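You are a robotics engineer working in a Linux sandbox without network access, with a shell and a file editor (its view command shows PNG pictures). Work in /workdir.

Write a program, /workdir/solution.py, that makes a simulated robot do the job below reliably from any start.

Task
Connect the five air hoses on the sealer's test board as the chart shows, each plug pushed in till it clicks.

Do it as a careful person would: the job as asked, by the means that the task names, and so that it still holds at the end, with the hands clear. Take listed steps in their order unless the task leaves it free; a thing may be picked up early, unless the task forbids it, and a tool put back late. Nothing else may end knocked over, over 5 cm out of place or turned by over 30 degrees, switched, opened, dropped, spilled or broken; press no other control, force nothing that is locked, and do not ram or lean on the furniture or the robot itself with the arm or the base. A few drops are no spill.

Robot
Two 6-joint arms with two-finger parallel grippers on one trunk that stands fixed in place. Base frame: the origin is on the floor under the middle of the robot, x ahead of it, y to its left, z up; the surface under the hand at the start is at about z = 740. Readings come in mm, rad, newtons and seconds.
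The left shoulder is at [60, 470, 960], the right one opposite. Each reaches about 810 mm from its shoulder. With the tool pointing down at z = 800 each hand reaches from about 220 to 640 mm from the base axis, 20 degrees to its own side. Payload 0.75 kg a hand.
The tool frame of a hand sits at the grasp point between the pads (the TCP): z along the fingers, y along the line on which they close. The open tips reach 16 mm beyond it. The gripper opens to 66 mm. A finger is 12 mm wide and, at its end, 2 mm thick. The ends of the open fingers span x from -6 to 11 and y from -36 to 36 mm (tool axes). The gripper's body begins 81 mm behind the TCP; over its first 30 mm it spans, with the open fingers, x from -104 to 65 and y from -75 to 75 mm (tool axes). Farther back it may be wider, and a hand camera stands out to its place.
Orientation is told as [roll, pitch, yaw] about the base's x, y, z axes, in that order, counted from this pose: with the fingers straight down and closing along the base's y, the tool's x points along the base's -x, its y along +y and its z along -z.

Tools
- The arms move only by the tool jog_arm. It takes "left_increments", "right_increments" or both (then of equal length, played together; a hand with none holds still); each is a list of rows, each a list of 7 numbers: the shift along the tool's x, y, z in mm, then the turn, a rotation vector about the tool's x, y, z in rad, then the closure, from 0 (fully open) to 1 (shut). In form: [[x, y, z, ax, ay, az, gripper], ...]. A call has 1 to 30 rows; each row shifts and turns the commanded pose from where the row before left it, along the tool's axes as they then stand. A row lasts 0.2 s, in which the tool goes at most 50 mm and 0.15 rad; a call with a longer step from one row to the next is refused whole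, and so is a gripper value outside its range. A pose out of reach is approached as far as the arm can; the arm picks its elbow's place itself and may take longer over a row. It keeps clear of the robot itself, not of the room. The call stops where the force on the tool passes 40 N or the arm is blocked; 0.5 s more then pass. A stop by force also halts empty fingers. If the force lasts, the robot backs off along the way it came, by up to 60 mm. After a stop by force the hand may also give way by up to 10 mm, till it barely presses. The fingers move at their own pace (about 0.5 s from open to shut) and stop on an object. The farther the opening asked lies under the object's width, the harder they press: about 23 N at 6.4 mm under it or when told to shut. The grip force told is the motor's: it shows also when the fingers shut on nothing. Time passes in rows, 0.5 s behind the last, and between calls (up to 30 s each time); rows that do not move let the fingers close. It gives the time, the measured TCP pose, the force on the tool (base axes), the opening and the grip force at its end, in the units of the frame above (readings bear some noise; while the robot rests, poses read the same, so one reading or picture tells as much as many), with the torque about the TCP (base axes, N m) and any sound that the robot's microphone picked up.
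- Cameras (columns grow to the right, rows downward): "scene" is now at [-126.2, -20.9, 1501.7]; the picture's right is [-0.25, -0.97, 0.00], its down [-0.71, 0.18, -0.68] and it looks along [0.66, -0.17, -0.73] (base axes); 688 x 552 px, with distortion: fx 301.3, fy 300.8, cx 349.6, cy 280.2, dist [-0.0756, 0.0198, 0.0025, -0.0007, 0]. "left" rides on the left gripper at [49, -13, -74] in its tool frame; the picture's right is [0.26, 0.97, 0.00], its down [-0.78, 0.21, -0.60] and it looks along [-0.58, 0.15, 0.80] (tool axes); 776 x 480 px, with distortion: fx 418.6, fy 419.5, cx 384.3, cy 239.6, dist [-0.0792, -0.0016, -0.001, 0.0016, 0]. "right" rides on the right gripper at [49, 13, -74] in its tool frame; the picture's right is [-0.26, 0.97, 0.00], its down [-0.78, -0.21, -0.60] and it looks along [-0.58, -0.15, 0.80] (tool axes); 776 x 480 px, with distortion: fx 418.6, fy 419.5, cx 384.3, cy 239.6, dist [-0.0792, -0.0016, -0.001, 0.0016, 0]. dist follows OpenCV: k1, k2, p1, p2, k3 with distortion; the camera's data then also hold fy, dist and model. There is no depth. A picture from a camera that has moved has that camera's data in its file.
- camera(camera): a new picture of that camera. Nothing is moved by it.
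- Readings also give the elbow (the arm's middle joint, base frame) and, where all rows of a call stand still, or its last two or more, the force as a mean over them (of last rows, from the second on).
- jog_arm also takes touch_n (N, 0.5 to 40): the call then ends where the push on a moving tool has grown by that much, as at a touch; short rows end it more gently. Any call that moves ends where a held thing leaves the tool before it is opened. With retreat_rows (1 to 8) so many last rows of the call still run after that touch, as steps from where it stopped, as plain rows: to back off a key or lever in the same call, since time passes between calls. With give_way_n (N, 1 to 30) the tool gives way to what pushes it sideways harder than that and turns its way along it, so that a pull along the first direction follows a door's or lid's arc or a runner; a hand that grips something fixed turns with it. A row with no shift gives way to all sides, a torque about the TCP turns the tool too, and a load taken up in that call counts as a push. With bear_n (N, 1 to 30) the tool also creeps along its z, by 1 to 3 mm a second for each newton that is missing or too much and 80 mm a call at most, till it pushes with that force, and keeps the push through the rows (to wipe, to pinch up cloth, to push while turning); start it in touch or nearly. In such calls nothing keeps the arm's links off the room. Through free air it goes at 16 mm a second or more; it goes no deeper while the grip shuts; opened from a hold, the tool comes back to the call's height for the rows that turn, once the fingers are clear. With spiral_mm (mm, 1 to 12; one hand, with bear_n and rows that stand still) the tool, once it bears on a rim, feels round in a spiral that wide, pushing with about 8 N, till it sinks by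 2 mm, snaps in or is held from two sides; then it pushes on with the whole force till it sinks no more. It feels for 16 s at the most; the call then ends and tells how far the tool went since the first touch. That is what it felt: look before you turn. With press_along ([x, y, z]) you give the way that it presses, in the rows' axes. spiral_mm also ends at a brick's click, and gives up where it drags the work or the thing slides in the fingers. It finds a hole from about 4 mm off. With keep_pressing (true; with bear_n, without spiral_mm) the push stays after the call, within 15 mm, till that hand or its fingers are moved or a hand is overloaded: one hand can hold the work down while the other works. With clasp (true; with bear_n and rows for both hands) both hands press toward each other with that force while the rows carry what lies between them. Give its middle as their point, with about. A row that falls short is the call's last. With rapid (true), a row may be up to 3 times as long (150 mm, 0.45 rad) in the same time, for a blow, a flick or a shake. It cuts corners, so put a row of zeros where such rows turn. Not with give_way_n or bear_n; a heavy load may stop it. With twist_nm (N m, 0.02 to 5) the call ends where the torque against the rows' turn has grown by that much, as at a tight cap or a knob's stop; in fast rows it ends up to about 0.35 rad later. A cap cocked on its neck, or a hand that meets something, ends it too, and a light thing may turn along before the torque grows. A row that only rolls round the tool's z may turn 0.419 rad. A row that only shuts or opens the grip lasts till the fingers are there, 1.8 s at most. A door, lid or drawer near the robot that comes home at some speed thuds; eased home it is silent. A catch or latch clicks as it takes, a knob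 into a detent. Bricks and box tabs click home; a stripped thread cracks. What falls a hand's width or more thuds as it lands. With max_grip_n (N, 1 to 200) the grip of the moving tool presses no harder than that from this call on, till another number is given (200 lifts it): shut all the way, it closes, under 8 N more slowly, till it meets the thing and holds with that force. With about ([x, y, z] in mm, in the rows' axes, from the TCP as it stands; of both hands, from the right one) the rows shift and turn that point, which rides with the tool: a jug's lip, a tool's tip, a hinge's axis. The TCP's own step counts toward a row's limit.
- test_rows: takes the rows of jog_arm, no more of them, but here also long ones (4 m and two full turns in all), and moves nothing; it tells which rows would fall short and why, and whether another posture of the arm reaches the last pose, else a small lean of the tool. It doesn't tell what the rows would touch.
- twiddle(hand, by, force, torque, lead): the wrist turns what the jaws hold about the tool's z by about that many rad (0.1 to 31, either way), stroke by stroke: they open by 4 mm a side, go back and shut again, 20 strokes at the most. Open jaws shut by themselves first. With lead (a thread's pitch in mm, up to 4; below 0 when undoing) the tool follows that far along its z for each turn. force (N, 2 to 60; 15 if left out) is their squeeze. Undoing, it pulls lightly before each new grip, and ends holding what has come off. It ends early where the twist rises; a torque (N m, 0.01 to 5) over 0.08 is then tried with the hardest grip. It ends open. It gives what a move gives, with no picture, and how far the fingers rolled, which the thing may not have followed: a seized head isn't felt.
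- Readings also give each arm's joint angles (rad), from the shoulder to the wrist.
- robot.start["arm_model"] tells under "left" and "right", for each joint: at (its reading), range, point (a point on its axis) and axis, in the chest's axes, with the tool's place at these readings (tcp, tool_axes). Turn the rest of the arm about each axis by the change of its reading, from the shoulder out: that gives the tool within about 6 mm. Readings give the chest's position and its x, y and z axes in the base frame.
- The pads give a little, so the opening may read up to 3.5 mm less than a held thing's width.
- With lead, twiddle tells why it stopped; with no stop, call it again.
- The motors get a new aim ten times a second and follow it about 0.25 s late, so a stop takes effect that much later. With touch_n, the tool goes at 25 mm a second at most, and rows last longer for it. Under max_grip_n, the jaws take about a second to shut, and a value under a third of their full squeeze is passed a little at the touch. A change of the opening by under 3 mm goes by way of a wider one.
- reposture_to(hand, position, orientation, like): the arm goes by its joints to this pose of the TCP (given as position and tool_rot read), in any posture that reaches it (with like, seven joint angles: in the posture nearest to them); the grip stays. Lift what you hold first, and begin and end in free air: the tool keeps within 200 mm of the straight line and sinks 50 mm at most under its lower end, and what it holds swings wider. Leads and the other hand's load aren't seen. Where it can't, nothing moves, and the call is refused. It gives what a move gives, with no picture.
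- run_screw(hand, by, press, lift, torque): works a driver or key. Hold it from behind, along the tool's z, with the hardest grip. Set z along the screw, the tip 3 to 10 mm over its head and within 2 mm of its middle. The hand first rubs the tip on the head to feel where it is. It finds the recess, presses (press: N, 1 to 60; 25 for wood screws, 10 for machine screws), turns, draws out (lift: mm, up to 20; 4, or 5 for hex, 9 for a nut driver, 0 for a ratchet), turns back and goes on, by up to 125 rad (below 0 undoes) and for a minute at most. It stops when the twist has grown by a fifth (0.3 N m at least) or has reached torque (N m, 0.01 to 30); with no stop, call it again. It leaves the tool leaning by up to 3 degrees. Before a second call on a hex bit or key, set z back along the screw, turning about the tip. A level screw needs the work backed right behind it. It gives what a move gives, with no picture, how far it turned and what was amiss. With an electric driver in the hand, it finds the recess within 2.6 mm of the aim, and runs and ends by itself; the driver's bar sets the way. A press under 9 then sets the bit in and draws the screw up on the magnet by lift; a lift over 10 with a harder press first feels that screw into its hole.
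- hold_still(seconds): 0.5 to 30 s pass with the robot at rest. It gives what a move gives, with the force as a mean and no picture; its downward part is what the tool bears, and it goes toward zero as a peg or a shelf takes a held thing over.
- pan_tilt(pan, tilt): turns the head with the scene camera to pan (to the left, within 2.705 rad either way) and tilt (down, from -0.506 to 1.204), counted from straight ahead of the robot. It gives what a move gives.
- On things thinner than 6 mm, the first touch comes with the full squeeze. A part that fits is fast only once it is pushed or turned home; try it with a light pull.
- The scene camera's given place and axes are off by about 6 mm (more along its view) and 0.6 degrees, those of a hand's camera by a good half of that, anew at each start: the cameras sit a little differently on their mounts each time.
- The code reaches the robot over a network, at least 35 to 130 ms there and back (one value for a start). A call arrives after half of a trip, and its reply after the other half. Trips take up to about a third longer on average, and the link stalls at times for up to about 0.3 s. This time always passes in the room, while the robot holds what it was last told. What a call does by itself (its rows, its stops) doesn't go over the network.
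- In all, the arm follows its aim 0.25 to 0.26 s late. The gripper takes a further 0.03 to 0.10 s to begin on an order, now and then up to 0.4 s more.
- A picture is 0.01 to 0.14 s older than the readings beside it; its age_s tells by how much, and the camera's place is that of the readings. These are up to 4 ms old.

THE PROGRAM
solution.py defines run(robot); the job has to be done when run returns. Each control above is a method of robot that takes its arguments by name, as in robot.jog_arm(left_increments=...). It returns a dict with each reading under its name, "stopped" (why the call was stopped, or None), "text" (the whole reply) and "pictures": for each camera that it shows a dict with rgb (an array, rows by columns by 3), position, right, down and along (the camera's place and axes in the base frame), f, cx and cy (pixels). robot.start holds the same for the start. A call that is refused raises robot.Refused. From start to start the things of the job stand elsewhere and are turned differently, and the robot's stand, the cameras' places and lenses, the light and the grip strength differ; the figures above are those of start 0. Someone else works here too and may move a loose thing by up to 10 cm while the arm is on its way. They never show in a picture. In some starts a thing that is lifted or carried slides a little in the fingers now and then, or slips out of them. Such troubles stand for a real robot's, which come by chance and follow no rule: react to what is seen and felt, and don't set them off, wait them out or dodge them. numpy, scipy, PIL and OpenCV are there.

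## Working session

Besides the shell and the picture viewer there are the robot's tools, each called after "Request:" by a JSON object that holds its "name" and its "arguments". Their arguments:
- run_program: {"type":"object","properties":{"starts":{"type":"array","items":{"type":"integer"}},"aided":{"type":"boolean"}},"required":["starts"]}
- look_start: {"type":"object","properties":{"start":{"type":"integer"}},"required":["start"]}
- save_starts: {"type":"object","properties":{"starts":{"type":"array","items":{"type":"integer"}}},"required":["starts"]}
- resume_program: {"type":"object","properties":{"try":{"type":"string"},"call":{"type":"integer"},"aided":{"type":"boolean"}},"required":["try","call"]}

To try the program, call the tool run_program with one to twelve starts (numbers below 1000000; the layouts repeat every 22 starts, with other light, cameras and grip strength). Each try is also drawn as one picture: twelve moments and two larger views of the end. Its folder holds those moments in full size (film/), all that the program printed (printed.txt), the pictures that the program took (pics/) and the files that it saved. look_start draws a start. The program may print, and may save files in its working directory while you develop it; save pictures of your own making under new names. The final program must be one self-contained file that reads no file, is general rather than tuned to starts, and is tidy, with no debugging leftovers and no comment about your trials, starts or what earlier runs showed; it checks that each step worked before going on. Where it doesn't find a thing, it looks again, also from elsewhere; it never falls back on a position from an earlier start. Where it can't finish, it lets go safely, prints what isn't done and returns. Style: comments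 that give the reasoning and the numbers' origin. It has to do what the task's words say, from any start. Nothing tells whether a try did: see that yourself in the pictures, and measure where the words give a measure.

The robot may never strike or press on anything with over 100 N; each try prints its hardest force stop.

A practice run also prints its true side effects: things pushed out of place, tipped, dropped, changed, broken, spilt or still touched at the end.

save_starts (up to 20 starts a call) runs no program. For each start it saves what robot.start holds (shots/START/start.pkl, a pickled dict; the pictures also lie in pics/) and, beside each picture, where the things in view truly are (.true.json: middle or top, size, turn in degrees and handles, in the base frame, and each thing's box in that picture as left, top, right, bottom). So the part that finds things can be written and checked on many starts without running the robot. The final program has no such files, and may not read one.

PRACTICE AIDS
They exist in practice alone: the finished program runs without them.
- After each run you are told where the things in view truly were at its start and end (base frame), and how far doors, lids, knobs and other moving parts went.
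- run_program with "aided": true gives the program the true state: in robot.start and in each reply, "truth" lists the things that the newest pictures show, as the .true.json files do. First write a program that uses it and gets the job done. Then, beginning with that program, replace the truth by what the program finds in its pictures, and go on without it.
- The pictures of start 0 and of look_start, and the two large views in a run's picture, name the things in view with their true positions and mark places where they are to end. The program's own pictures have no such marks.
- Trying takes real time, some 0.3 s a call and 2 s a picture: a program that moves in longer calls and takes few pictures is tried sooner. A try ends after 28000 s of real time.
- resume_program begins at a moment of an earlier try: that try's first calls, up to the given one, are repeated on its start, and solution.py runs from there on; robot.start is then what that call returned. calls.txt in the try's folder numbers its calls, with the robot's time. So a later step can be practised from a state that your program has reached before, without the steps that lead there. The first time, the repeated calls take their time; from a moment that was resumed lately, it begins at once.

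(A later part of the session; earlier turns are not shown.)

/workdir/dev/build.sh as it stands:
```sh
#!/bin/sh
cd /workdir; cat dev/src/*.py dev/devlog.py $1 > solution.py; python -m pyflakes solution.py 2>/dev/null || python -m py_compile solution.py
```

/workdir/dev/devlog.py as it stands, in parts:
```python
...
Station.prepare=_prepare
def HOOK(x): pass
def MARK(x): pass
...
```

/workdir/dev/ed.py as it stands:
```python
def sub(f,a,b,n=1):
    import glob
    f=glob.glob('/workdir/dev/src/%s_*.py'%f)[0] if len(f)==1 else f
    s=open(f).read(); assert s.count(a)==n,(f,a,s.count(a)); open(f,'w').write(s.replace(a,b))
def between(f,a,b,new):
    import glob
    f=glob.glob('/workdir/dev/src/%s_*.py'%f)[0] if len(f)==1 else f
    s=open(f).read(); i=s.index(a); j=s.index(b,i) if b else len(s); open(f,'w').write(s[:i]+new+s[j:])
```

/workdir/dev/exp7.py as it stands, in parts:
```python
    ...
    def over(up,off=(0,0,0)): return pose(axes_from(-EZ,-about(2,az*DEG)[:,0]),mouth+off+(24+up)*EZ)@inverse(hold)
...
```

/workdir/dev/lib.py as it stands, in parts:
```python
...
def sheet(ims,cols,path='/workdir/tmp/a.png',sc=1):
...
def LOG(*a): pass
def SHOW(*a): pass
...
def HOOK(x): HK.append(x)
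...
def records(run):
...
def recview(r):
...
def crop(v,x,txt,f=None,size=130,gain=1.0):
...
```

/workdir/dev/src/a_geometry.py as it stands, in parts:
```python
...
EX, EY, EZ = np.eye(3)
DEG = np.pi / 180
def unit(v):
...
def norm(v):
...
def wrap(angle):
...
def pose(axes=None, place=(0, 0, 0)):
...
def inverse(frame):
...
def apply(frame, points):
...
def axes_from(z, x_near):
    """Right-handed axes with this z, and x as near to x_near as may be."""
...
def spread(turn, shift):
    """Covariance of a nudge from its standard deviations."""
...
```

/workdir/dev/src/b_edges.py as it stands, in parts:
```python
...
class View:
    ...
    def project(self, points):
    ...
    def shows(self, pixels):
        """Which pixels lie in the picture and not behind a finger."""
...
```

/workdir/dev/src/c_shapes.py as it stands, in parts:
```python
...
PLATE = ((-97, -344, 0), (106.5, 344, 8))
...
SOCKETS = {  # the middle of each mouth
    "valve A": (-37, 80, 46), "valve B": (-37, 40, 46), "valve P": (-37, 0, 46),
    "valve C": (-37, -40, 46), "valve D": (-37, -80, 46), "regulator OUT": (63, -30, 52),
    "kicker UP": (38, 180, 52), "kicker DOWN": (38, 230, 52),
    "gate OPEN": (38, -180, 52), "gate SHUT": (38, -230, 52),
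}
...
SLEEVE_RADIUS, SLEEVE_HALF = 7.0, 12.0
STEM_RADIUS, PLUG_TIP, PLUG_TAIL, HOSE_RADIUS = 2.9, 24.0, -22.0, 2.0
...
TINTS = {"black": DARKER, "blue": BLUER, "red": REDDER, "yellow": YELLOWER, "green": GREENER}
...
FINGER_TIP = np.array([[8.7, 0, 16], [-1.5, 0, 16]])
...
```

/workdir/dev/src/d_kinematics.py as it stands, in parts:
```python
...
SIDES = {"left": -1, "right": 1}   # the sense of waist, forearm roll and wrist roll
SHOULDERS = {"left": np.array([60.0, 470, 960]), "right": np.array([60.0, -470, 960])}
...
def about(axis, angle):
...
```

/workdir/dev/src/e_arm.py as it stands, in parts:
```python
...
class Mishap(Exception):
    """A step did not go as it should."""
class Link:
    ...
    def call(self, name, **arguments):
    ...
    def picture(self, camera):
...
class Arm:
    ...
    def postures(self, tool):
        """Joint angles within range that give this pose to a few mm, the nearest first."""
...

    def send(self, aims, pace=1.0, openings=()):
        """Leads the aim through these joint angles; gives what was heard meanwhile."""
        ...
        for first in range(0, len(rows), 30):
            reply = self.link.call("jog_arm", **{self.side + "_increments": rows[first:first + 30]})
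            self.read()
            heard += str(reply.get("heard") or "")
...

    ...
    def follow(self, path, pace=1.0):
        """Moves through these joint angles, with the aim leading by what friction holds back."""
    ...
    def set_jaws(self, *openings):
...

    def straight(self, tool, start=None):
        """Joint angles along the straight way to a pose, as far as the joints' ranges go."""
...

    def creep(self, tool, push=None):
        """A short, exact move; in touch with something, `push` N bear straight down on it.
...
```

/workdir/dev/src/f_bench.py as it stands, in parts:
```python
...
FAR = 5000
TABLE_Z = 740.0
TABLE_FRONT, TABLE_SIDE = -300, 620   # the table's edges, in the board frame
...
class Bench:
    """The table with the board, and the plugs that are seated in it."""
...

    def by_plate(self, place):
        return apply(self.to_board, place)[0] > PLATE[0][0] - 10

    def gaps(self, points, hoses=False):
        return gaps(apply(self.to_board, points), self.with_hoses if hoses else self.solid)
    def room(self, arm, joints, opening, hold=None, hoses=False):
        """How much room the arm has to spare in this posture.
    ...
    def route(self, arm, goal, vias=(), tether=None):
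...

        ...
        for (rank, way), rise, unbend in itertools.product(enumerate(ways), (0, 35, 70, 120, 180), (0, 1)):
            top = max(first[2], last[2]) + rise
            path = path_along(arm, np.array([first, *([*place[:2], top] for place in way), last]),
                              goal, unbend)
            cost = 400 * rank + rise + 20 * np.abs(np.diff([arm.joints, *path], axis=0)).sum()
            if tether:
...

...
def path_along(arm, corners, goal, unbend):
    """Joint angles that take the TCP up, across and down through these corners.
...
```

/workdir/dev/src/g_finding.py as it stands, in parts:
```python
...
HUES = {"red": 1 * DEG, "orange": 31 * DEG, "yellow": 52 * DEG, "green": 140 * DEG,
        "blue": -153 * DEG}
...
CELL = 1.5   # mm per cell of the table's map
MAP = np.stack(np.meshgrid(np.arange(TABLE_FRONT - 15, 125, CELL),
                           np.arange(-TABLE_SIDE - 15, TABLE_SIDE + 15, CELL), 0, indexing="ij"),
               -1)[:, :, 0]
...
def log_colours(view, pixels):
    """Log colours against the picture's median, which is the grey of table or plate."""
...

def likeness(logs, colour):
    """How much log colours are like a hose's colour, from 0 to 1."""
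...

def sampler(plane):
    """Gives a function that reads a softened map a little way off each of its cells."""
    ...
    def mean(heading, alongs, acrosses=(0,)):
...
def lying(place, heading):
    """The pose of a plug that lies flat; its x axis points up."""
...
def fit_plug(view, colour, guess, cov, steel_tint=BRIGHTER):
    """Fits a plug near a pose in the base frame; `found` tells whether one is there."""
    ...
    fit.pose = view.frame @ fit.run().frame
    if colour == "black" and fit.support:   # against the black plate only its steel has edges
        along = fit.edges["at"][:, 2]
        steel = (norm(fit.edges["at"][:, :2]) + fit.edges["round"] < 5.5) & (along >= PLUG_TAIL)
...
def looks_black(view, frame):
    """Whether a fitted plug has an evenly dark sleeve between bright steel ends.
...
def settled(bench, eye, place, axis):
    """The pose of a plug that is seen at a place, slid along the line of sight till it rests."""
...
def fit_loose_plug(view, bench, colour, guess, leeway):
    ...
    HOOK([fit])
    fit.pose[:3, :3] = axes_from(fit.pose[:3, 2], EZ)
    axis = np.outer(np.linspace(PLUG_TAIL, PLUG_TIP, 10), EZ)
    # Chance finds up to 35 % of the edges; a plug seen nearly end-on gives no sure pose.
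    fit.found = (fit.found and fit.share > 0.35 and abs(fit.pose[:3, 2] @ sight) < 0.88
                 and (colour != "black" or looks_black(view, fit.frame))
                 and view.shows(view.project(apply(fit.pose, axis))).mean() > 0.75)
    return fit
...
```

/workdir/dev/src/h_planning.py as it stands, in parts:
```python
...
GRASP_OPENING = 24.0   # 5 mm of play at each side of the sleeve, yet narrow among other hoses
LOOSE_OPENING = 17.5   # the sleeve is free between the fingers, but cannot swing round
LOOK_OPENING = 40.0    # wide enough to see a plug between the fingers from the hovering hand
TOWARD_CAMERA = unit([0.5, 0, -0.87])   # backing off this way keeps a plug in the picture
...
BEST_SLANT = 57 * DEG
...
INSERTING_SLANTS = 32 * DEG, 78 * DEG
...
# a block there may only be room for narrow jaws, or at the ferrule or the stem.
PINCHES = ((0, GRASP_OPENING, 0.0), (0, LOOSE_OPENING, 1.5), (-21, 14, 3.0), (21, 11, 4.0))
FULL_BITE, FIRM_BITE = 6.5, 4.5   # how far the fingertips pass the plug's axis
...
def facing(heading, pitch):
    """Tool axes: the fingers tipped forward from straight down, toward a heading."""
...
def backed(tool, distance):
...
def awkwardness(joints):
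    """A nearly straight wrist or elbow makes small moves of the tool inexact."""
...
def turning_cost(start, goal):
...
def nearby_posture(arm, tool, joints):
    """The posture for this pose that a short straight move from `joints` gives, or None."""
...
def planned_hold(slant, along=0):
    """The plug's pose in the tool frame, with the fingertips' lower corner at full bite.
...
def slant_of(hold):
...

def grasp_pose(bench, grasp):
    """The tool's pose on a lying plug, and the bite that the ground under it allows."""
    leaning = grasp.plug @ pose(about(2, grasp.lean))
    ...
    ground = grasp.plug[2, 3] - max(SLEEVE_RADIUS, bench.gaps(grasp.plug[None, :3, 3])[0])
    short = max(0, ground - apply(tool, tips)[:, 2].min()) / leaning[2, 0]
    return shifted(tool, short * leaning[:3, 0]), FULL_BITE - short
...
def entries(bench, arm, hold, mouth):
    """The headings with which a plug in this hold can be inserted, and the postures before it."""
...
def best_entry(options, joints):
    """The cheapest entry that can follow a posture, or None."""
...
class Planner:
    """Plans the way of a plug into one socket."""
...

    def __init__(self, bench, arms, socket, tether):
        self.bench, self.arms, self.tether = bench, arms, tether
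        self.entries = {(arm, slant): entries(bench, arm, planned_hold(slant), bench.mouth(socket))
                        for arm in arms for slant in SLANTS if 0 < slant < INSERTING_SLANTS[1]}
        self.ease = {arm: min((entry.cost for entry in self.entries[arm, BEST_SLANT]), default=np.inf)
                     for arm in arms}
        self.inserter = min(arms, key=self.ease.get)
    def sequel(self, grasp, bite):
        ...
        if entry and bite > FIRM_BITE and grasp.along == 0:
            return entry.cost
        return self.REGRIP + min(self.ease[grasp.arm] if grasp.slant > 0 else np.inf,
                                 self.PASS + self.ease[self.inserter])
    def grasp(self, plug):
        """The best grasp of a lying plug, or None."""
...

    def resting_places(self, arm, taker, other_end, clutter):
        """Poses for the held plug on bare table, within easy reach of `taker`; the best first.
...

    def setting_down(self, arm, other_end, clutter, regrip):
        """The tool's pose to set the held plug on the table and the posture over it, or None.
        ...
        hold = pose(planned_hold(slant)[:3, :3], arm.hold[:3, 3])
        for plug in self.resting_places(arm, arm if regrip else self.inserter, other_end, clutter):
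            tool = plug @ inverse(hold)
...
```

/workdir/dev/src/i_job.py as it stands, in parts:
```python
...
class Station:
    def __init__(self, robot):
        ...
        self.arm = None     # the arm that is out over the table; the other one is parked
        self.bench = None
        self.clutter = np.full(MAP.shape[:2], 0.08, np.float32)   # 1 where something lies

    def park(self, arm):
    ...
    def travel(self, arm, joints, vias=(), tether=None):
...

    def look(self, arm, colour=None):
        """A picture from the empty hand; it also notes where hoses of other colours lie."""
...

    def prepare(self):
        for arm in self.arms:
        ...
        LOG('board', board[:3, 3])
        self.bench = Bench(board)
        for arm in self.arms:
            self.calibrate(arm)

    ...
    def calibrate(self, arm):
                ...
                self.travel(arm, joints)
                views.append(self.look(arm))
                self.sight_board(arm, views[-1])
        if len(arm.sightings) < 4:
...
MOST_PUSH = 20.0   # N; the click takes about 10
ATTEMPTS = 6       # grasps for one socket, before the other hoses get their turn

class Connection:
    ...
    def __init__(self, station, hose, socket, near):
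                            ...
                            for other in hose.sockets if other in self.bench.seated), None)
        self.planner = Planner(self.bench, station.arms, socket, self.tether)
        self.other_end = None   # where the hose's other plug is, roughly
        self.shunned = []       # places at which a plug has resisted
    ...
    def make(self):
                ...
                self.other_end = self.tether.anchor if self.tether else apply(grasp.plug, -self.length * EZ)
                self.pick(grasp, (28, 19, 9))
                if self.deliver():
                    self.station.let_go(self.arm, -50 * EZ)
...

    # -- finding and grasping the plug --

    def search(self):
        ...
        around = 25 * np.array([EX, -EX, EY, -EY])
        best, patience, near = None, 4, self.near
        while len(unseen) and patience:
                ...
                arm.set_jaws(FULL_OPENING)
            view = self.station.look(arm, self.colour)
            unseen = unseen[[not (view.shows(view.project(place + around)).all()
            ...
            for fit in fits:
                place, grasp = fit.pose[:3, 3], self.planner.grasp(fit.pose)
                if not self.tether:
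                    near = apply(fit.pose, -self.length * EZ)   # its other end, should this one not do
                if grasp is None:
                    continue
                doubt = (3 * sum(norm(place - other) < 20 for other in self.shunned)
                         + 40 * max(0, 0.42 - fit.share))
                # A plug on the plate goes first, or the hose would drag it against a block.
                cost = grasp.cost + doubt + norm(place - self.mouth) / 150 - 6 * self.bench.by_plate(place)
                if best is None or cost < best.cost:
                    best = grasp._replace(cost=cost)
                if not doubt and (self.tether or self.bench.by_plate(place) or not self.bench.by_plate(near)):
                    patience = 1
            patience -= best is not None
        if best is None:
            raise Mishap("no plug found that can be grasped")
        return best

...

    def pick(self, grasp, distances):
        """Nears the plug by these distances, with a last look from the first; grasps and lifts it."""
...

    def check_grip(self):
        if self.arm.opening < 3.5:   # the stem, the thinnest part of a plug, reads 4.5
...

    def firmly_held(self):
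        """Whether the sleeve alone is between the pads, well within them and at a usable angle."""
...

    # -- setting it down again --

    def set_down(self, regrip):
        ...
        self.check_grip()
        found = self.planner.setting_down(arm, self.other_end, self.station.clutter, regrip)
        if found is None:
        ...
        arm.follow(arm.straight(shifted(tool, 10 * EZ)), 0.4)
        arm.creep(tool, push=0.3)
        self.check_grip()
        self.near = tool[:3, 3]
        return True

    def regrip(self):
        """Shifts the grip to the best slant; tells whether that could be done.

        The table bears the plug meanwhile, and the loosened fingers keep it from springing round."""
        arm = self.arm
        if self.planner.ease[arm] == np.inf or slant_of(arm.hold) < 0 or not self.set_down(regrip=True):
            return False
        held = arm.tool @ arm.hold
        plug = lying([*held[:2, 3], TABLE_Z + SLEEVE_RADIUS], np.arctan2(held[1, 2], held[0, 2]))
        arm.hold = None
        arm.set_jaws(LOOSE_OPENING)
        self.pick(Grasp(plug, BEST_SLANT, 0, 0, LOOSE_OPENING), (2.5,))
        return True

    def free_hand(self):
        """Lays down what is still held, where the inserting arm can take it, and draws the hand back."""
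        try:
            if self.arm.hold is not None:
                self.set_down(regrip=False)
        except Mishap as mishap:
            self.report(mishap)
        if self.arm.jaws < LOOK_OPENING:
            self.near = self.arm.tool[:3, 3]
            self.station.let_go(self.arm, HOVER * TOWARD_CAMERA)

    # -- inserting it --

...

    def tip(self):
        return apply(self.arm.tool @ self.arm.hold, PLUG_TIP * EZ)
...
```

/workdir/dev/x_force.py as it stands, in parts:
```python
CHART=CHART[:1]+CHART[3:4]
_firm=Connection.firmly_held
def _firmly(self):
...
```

View /workdir/tmp/a.png

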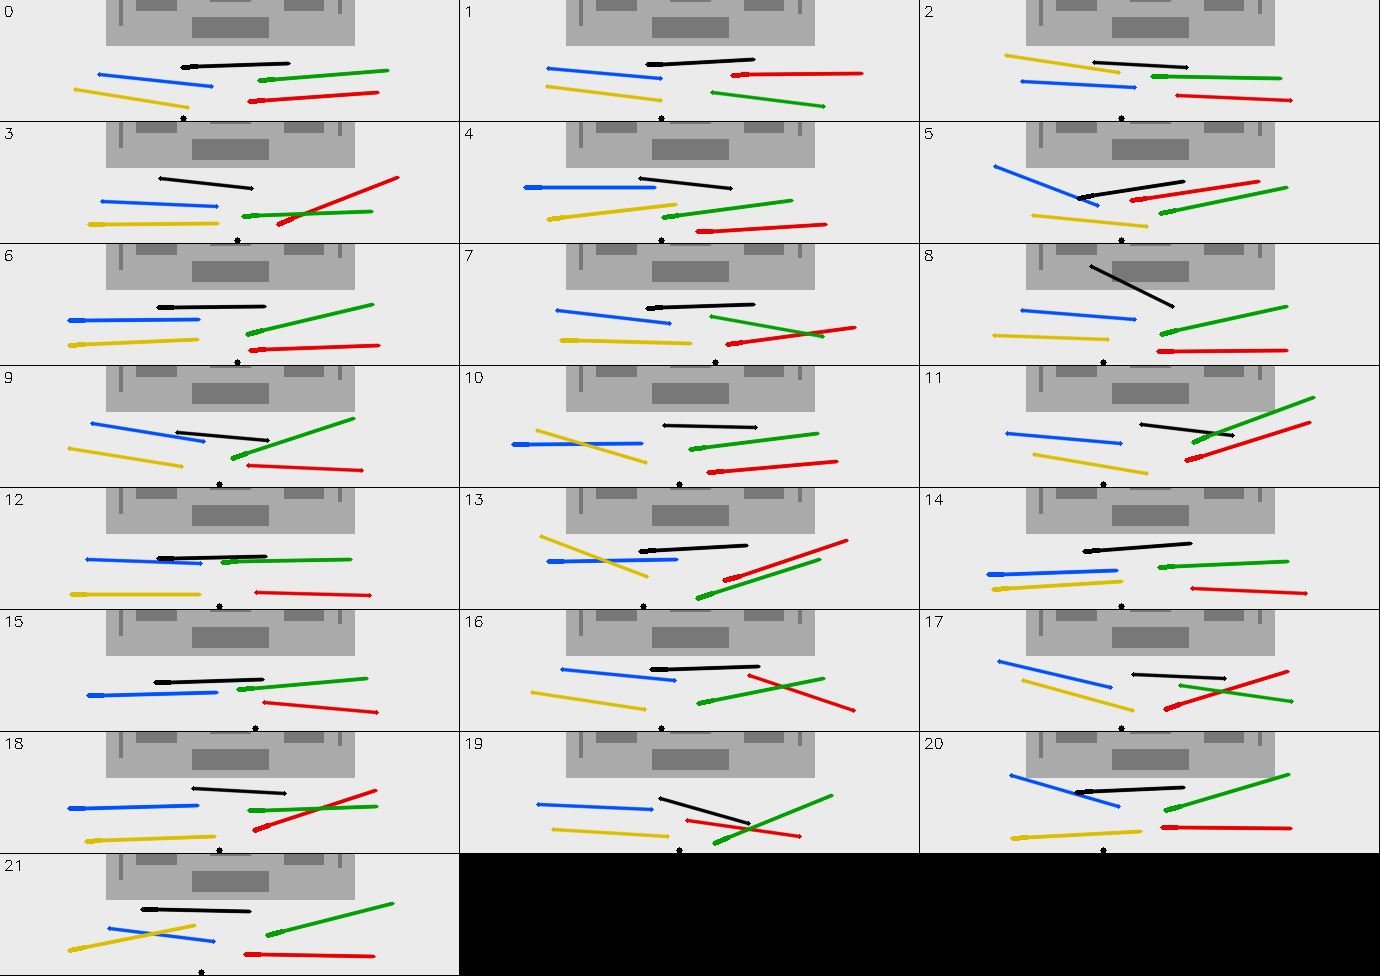

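```bash
cd /workdir/dev && python - <<'EOF'
from ed import *
# arm: options for jog_arm
sub('e','def send(self, aims, pace=1.0, openings=()):','def send(self, aims, pace=1.0, openings=(), **options):')
sub('e','''            reply = self.link.call("jog_arm", **{self.side + "_increments": rows[first:first + 30]})
''','''            options[self.side + "_increments"] = rows[first:first + 30]
            reply = self.link.call("jog_arm", **options)
''')
sub('e','''    def straight(''','''    def limit_grip(self, force):
        self.send([], openings=[self.jaws] * 2, max_grip_n=force)

    def straight(''')
# route
sub('f','''            top = max(first[2], last[2]) + rise
            path = path_along(arm, np.array([first, *([*place[:2], top] for place in way), last]),
                              goal, unbend)
''','''            corners = np.array([first, *way, last])
            corners[1:-1, 2] = max(first[2], last[2]) + rise
            if arm.hold is not None and abs(first[2] - last[2]) > 170:   # a hose is lifted or laid out
                corners[1, 2], corners[2:-1, 2] = first[2] + rise, last[2] + rise
            path = path_along(arm, corners, goal, unbend)
''')
sub('f','''
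    def by_plate(self, place):
        return apply(self.to_board, place)[0] > PLATE[0][0] - 10
''','')
# finding
between('g','def likeness(','def sampler(','''def hues(logs):
    """The index in HUES of the hue nearest to log colours, and how vivid they are, from 0 to 1."""
    red, green, blue = np.moveaxis(logs, -1, 0)
    chroma = (2 * red - green - blue) / np.sqrt(6) + 1j * (green - blue) / np.sqrt(2)
    nearest = np.argmin([np.abs(wrap(np.angle(chroma) - hue)) for hue in HUES.values()], 0)
    return nearest, np.clip(np.abs(chroma) / 0.2 - 0.7, 0, 1)   # green, the palest, has 0.4 or more


def likeness(logs, colour):
    """How much log colours are like a hose's colour, from 0 to 1."""
    nearest, vivid = hues(logs)
    return 1 - vivid if colour == "black" else vivid * (nearest == list(HUES).index(colour))


def patches(logs, colour, width):
    """Where a map of log colours has this colour over so many cells' width."""
    return cv2.erode(np.uint8(likeness(logs, colour) > 0.7), np.ones((width, width))) > 0


class Clutter:
    """A map of where coloured hoses were last seen on the table."""

    def __init__(self, bench):
        self.bench = bench
        self.maps = {colour: np.zeros(MAP.shape[:2], bool) for colour in TINTS if colour != "black"}

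    def note(self, view):
        places = apply(self.bench.board, MAP + HOSE_RADIUS * EZ)
        pixels = view.project(places)
        logs = log_colours(view, pixels)
        seen = view.shows(pixels) & (unit(view.frame[:3, 3] - places)[..., 2] > 0.5)
        for colour, cells in self.maps.items():
            cells[seen] = patches(logs, colour, 2)[seen]

    def gaps(self, points, own_colour):
        """How far points are from the nearest hose of another colour, seen from above."""
        taken = np.any([cells for colour, cells in self.maps.items() if colour != own_colour], 0)
        distances = CELL * cv2.distanceTransform(np.uint8(~taken), cv2.DIST_L2, 5)
        cells = np.rint((apply(self.bench.to_board, points) - MAP[0, 0])[..., :2] / CELL).astype(int)
        return distances[tuple(np.moveaxis(np.clip(cells, 0, np.array(taken.shape) - 1), -1, 0))]


def colours_beside(view, plug):
    """The colours of hoses that show right beside a held plug, as thick as if they were as near."""
    grid = np.stack(np.meshgrid(0, np.arange(-20, 20, 0.5), np.arange(-50, 30, 0.5)), -1)[:, 0]
    pixels = view.project(apply(plug, grid))
    logs = log_colours(view, pixels) * view.shows(pixels)[..., None]
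    return {colour for colour in TINTS if colour != "black" and patches(logs, colour, 4).sum() > 15}


''')
sub('g','''    if colour == "black" and fit.support:   # against the black plate only its steel has edges
''','''    fit.striking = colour != "black" or looks_black(view, fit.frame)
    if colour == "black" and fit.support and fit.striking:   # on the black plate only its steel has edges
''')
sub('g','''    fit.pose[:3, :3] = axes_from(fit.pose[:3, 2], EZ)
''','''    resting = settled(bench, eye, fit.pose[:3, 3], fit.pose[:3, 2])
    fit.pose = resting if resting[2, 3] > fit.pose[2, 3] + 2 else pose(resting[:3, :3], fit.pose[:3, 3])
''')
sub('g','''    # Chance finds up to 35 % of the edges; a plug seen nearly end-on gives no sure pose.
    fit.found = (fit.found and fit.share > 0.35 and abs(fit.pose[:3, 2] @ sight) < 0.88
                 and (colour != "black" or looks_black(view, fit.frame))
''','''    # Chance finds up to 35 % of the edges; a plug seen nearly end-on gives no sure pose.
    fit.found = (fit.found and fit.share > (0.35 if fit.striking else 0.48)
                 and abs(fit.pose[:3, 2] @ sight) < 0.88
''')
# planning
sub('h','''LOOSE_OPENING = 17.5   # the sleeve is free between the fingers, but cannot swing round
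''','')
sub('h','(0, LOOSE_OPENING, 1.5)','(0, 18, 1.5)')
sub('h','''def grasp_pose(bench, grasp):
    """The tool's pose on a lying plug, and the bite that the ground under it allows."""''','''def grasp_pose(bench, grasp, clearance=0.0):
    """The tool's pose on a lying plug, and its bite with the fingertips this far off the ground."""''')
sub('h','max(0, ground - apply','max(0, ground + clearance - apply')
sub('h','''    def __init__(self, bench, arms, socket, tether):
        self.bench, self.arms, self.tether = bench, arms, tether
''','''    def __init__(self, bench, arms, socket, tether, favoured):
        """`favoured` are the sides whose arms may insert the plug without causing more work later."""
        self.bench, self.arms, self.tether = bench, arms, tether
        self.later = {arm: self.PASS * (arm.side not in favoured) for arm in arms}
''')
sub('h','''        self.ease = {arm: min((entry.cost for entry in self.entries[arm, BEST_SLANT]), default=np.inf)
                     for arm in arms}''','''        self.ease = {arm: min((entry.cost for entry in self.entries[arm, BEST_SLANT]), default=np.inf)
                     + self.later[arm] for arm in arms}''')
sub('h','            return entry.cost\n','            return entry.cost + self.later[grasp.arm]\n')
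between('h','    def resting_places(','    def setting_down(','''    def resting_places(self, arm, taker, other_end, hose_gaps):
        """Poses for the held plug on bare table, within easy reach of `taker`; the best first.

        The plug should point away from the hose's other end, with little slack between,
        or the hose springs it round."""
        places = apply(self.bench.board, list(itertools.product(
            range(TABLE_FRONT + 55, PLATE[0][0] - 40, 12), range(-480, 481, 20), [SLEEVE_RADIUS])))
        away = (places - other_end)[:, :2]
        costs = (np.maximum(32 - hose_gaps(places), 0) / 4 + norm(places - arm.tool[:3, 3]) / 500
                 + np.abs(norm((places - SHOULDERS[taker.side])[:, :2]) - 420) / 120
                 + np.maximum(190 - norm(away), 0) / 80
                 + np.maximum(280 - places[:, 0], 0) / 20)   # nearer, the robot's platform is in the way
        spots = [(cost + turn ** 2, place, np.arctan2(way[1], way[0]) + turn)
                 for cost, place, way in zip(costs, places, away) for turn in np.arange(-60, 61, 20) * DEG
                 if not self.tether or norm(way) < self.tether.reach]
        return (lying(place, heading) for _, place, heading in sorted(spots, key=lambda spot: spot[0]))

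''')
sub('h','def setting_down(self, arm, other_end, clutter, regrip)','def setting_down(self, arm, other_end, hose_gaps, regrip)')
sub('h','else self.inserter, other_end, clutter)','else self.inserter, other_end, hose_gaps)')
# job
sub('i','''        self.bench = None
        self.clutter = np.full(MAP.shape[:2], 0.08, np.float32)   # 1 where something lies
''','''        self.bench = self.clutter = None
''')
between('i','    def look(self, arm, colour=None):','    def prepare(','''    def look(self, arm):
        view = arm.look()
        self.clutter.note(view)
        return view

''')
sub('i','''        self.bench = Bench(board)
''','''        self.bench = Bench(board)
        self.clutter = Clutter(self.bench)
''')
sub('i','views.append(self.look(arm))\n                self.sight_board(arm, views[-1])','views.append(arm.look())\n                if self.sight_board(arm, views[-1]):\n                    self.clutter.note(views[-1])')
sub('i','self.station.look(arm, self.colour)','self.station.look(arm)',2)
sub('i','''        self.planner = Planner(self.bench, station.arms, socket, self.tether)
''','''        # The arm that inserts the first plug lays the second one on its own side.
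        second_side = "left" if SOCKETS[hose.sockets[1]][1] > SOCKETS[socket][1] else "right"
        self.planner = Planner(self.bench, station.arms, socket, self.tether,
                               SIDES if self.tether else [second_side])
''')
sub('i','''                self.pick(grasp, (28, 19, 9))
                if self.deliver():''','''                if self.deliver(self.pick(grasp)):''')
sub('i','''    # -- finding and grasping the plug --
''','''    def hose_gaps(self, points):
        return self.station.clutter.gaps(points, self.colour)

    # -- finding and grasping the plug --
''')
between('i','''                place, grasp = fit.pose[:3, 3], self.planner''','            patience -= best','''                place, grasp = fit.pose[:3, 3], self.planner.grasp(fit.pose)
                doubt = 40 * max(0, 0.42 - fit.share)
                if (doubt or grasp is None) and all(norm(place - other) > 25 for other in second_looks):
                    second_looks.append(place)   # it is seen better in the middle of a picture
                    near, unseen = place, np.r_[unseen, [place]]
                elif not self.tether:
                    near = apply(fit.pose, -self.length * EZ)   # its other end, should this one not do
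                if grasp is None:
                    continue
                doubt += 3 * sum(norm(place - other) < 20 for other in self.shunned)
                if not self.tether:   # a hose that lies by the plug, or over its neck, may come along
                    doubt += 2 * (self.hose_gaps(apply(fit.pose, np.outer(range(-70, 20, 5), EZ))).min() < 12)
                if best is None or grasp.cost + doubt < best.cost:
                    best = grasp._replace(cost=grasp.cost + doubt)
                if not doubt and (self.tether or grasp.cost < min(self.planner.ease.values()) + 2.5):
                    patience = 1
''')
sub('i','best, patience, near = None, 4, self.near','best, patience, near, second_looks = None, 4, self.near, []')
between('i','    def pick(','    def check_grip(','''    def pick(self, grasp):
        """Grasps the plug after a last look from close by, and lifts it; gives the colours beside it."""
        arm = self.arm
        arm.jaws = grasp.opening
        arm.follow(arm.straight(backed(grasp_pose(self.bench, grasp)[0], 28)), 0.5)
        view = self.station.look(arm)
        fit = fit_plug(view, self.colour, grasp.plug, spread([0.1, 0.08, 0.001], [2, 2.5, 2.5]))
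        LOG('  ', SHOW('close ' + self.colour, view, fit), 'close', fit.share, fit.found, fit.pose[:3, 3], fit.pose[:3, 2] / DEG)
        if not fit.found:
            raise Mishap("the plug is no longer under the hand")
        # Fingertips that stay over another hose cannot pinch it along with the plug.
        crowded = self.hose_gaps(apply(fit.pose, grasp.along * EZ)) < grasp.opening / 2 + 4
        tool, bite = grasp_pose(self.bench, grasp._replace(plug=fit.pose), 3.3 * crowded)
        joints = nearby_posture(arm, tool, arm.joints)
        if joints is None or self.bench.room(arm, joints, grasp.opening) < -3:
            raise Mishap("the hand has no room at the plug")
        for distance in (19, 9):
            arm.creep(backed(tool, distance))
        # A leaning hand stands on one finger; a light push lets it sink as the jaws shut.
        sink = 0.5 * (grasp.opening - 2 * SLEEVE_RADIUS) * abs(np.tan(grasp.lean))
        arm.creep(backed(tool, 0.3 - sink), push=0)
        LOG('   down', 'CROWDED' * int(crowded), (inverse(arm.tool) @ fit.pose)[:3, 3], (inverse(tool) @ fit.pose)[:3, 3], arm.link.readings[arm.side + '_force'])
        # By stages, so that the plug is nudged to the middle first.
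        arm.set_jaws(*[opening for opening in (16, 12, 0) if opening < grasp.opening - 3])
        LOG('   shut', arm.opening, arm.link.readings[arm.side + '_finger_force'], arm.link.readings[arm.side + '_force'])
        arm.hold = planned_hold(grasp.slant, grasp.along) @ pose(None, (bite + sink - FULL_BITE) * EX)
        self.check_grip()
        arm.follow(arm.straight(backed(tool, 35)), 0.3)
        view = arm.look()
        self.sight_held_plug(view)
        return colours_beside(view, arm.tool @ arm.hold)

''')
sub('i','self.other_end, self.station.clutter, regrip)','self.other_end, self.hose_gaps, regrip)')
sub('i','''        arm.creep(tool, push=0.3)
''','''        arm.creep(tool, push=0.3)
        LOG('   set', arm.tool[:3, 3] - tool[:3, 3], arm.link.readings[arm.side + '_force'])
''')
between('i','    def regrip(','    def free_hand(','''    def regrip(self):
        """Brings the grip to the best slant; tells whether that could be tried.

        The plug is held lightly on the table, and pivots between the pads as the hand tips over."""
        arm = self.arm
        if (self.planner.ease[arm] == np.inf or slant_of(arm.hold) < 0 or not self.held_by_sleeve()
                or not self.set_down(regrip=True)):
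            return False
        held = arm.tool @ arm.hold
        plug = lying([*held[:2, 3], TABLE_Z + SLEEVE_RADIUS], np.arctan2(held[1, 2], held[0, 2]))
        arm.hold = planned_hold(BEST_SLANT, along_of(arm.hold))
        tool = plug @ inverse(arm.hold)
        try:
            arm.limit_grip(LIGHT_GRIP)
            LOG('   light', arm.opening, arm.link.readings[arm.side + '_finger_force'], arm.link.readings[arm.side + '_force'])
            arm.follow(arm.straight(tool), 0.4)
            LOG('   tipped', arm.tool[:3, 3] - tool[:3, 3], arm.opening, arm.link.readings[arm.side + '_force'], arm.hold[:3, 3])
            arm.creep(tool, push=5)   # slides the pads down to a full bite
            LOG('   pressed', arm.tool[:3, 3] - tool[:3, 3], arm.opening, arm.link.readings[arm.side + '_force'])
        finally:
            arm.limit_grip(FULL_GRIP)
        arm.follow(arm.straight(backed(tool, 35)), 0.3)
        self.sight_held_plug(arm.look())
        return True

''')
between('i','    def firmly_held(','    # -- setting it down','''    def held_by_sleeve(self):
        """Whether the sleeve, which reads 12.5 to 13 mm, is between the pads, and nothing else."""
        return 11.5 < self.arm.opening < 14 and abs(along_of(self.arm.hold)) < 9

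    def firmly_held(self):
        """Whether the plug lies well within the pads, at an angle with which it can be inserted."""
        slant = slant_of(self.arm.hold)
        bite = 5 * abs(np.cos(slant)) - apply(inverse(self.arm.hold), FINGER_TIP.mean(0))[0]
        LOG('   firm', self.arm.opening, bite, along_of(self.arm.hold))
        return (self.held_by_sleeve() and bite > FIRM_BITE - 2
                and INSERTING_SLANTS[0] < slant < INSERTING_SLANTS[1])

''')
sub('h','''def grasp_pose(''','''def along_of(hold):
    """Where along a held plug the pads are."""
    return apply(inverse(hold), planned_hold(BEST_SLANT)[:3, 3])[2]


def grasp_pose(''')
sub('i','ATTEMPTS = 6 ','LIGHT_GRIP, FULL_GRIP = 3, 200   # N\nATTEMPTS = 6 ')
between('i','    # -- inserting it --','    def tip(self)','''    # -- carrying and inserting it --

    def deliver(self, neighbours):
        """Carries the held plug to the socket and inserts it; tells whether it is home."""
        arm, untangled = self.arm, self.tether is not None
        for _ in range(5):
            entry = self.firmly_held() and best_entry(entries(self.bench, arm, arm.hold, self.mouth),
                                                      arm.joints)
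            if not entry:
                if not self.regrip():
                    return False
            elif not untangled:
                self.lift_clear(neighbours)
                untangled = True
            else:
                LOG(' carry', self.socket, entry.heading / DEG, entry.cost)
                # Coming from the front keeps the hose off the other sockets.
                front = apply(self.bench.board, [PLATE[0][0] - 30, SOCKETS[self.socket][1], 0])
                in_line = self.mouth - norm(front - self.mouth) * about(2, entry.heading)[:, 0]
                self.station.travel(arm, entry.joints, (front, in_line), self.tether)
                if self.insert(entry.heading):
                    return True
                if self.firmly_held():
                    return False
        return False

    def lift_clear(self, neighbours):
        """Lifts the whole hose out from among the others, to hang over the place for its other end.

        A hose that lay across it would else be scooped up onto the board."""
        arm, outward = self.arm, -SIDES[self.arm.side]
        spot = self.mouth + (self.length - 10) * about(2, outward * 125 * DEG)[:, 0]
        top = pose(facing(outward * 60 * DEG, 0), [*spot[:2], TABLE_Z + self.length + 45])
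        top = top @ pose(None, 45 * EX)   # the hose hangs about this far from the fingers
        joints = min(arm.postures(top), key=lambda q: turning_cost(arm.joints, q) + awkwardness(q), default=None)
        if joints is None:
            raise Mishap("the hose cannot be lifted clear")
        self.station.travel(arm, joints)
        self.other_end = spot
        view = arm.look()
        self.sight_held_plug(view)
        LOG(' top', top[:3, 3], spot, neighbours, colours_beside(view, arm.tool @ arm.hold), SHOW('top', arm.link.picture('scene')))
        if neighbours & colours_beside(view, arm.tool @ arm.hold):
            raise Mishap("another hose has come along")

''')
sub('devlog.py',"def HOOK(x): pass","def HOOK(x): pass") 
EOF
sed -i 's/CHART=CHART\[:1\]+CHART\[3:4\]/CHART=CHART[:3]/; s/self.socket!=.valve P./self.socket in ("regulator OUT","valve A")/' x_force.py; cat x_force.py; ./build.sh dev/x_force.py
cat > t33.py <<'EOF'
from lib import *
ims=[];n=0
for run in sorted(glob.glob('/workdir/runs/01[34]*')):
    R=records(os.path.basename(run))
    for a,r in zip(R,R[1:]):
        if a['name'].startswith('close') and r['name'].startswith('held') and a['fits']:
            col=r['name'].split()[1]; v,b=recview(a); c=Clutter(b); c.note(v); p=a['fits'][0][0]; g=c.gaps(p[:3,3],col); v2,_=recview(r); cb=colours_beside(v2,r['tool']@r['hold'])-{col}; n+=1
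            if g<20 or cb: ims+=[np.hstack([crop(v,p[:3,3],'%.0f'%g,size=110),crop(v2,(r['tool']@r['hold'])[:3,3],' '.join(cb),size=110)])]
print(n,len(ims)); sheet(ims,6)
EOF
python t33.py
```

```text
CHART=CHART[:3]
_firm=Connection.firmly_held
def _firmly(self):
    if not hasattr(self,'once') and self.socket in ("regulator OUT","valve A"): self.once=1; return False
    return _firm(self)
Connection.firmly_held=_firmly
157 43/workdir/dev/src/g_finding.py:86: RuntimeWarning: overflow encountered in multiply
  distances = CELL * cv2.distanceTransform(np.uint8(~taken), cv2.DIST_L2, 5)
```

View /workdir/tmp/a.png

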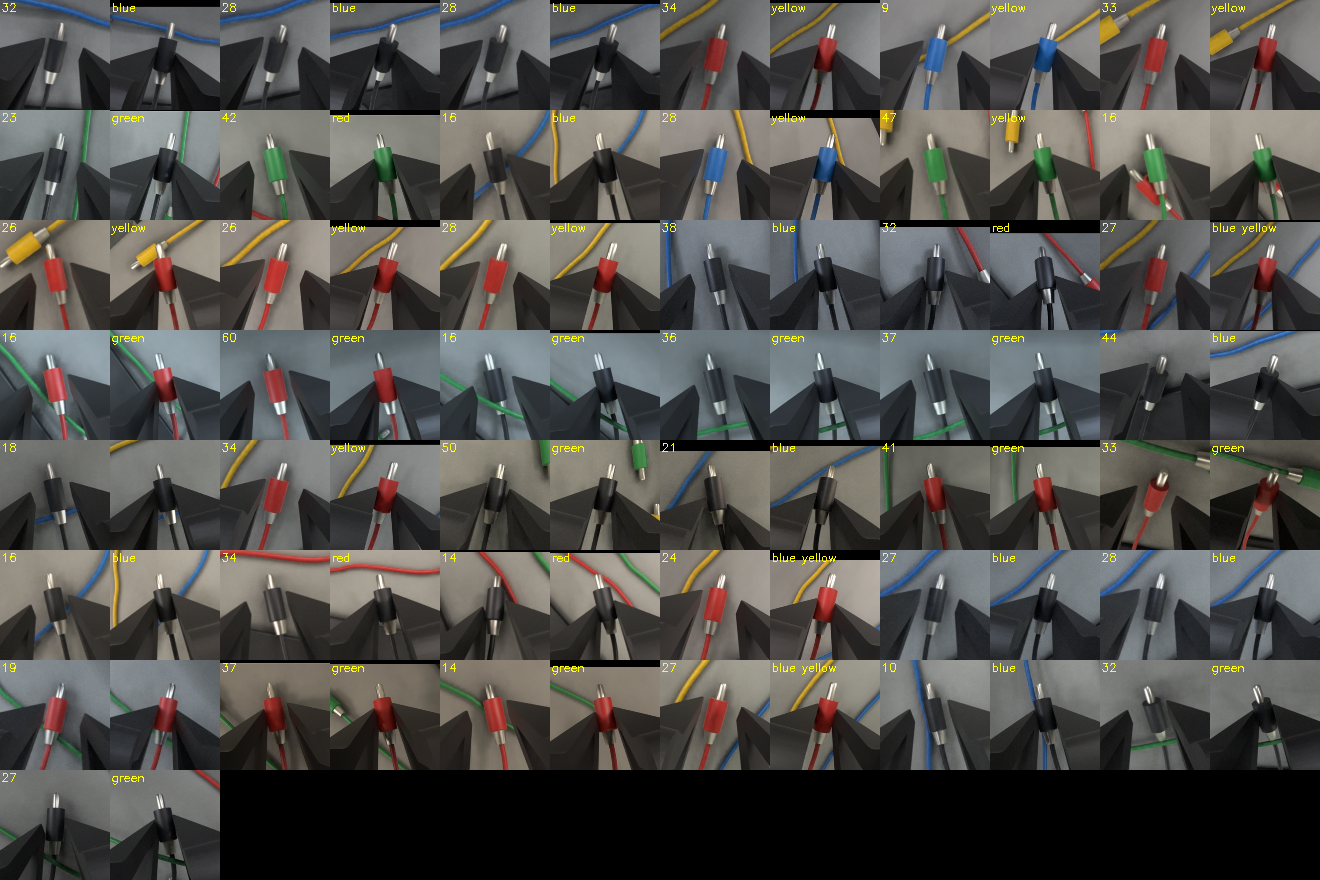

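```bash
cd /workdir/dev && python - <<'EOF'
from ed import *
sub('g','def colours_beside(view, plug):\n    """The colours of hoses that','def colours_beside(view, plug, own_colour):\n    """The colours of other hoses that')
sub('g','''    return {colour for colour in TINTS if colour != "black" and patches(logs, colour, 4).sum() > 15}''','''    return {colour for colour in set(TINTS) - {"black", own_colour} if patches(logs, colour, 4).sum() > 15}''')
sub('g','CELL * cv2.distanceTransform(np.uint8(~taken), cv2.DIST_L2, 5)','CELL * np.minimum(cv2.distanceTransform(np.uint8(~taken), cv2.DIST_L2, 5), FAR)')
sub('i','colours_beside(view, arm.tool @ arm.hold)','colours_beside(view, arm.tool @ arm.hold, self.colour)',3)
sub('i','grasp.opening / 2 + 4','grasp.opening / 2 + 5')
EOF
./build.sh dev/x_force.py
```

```text
(no output)
```

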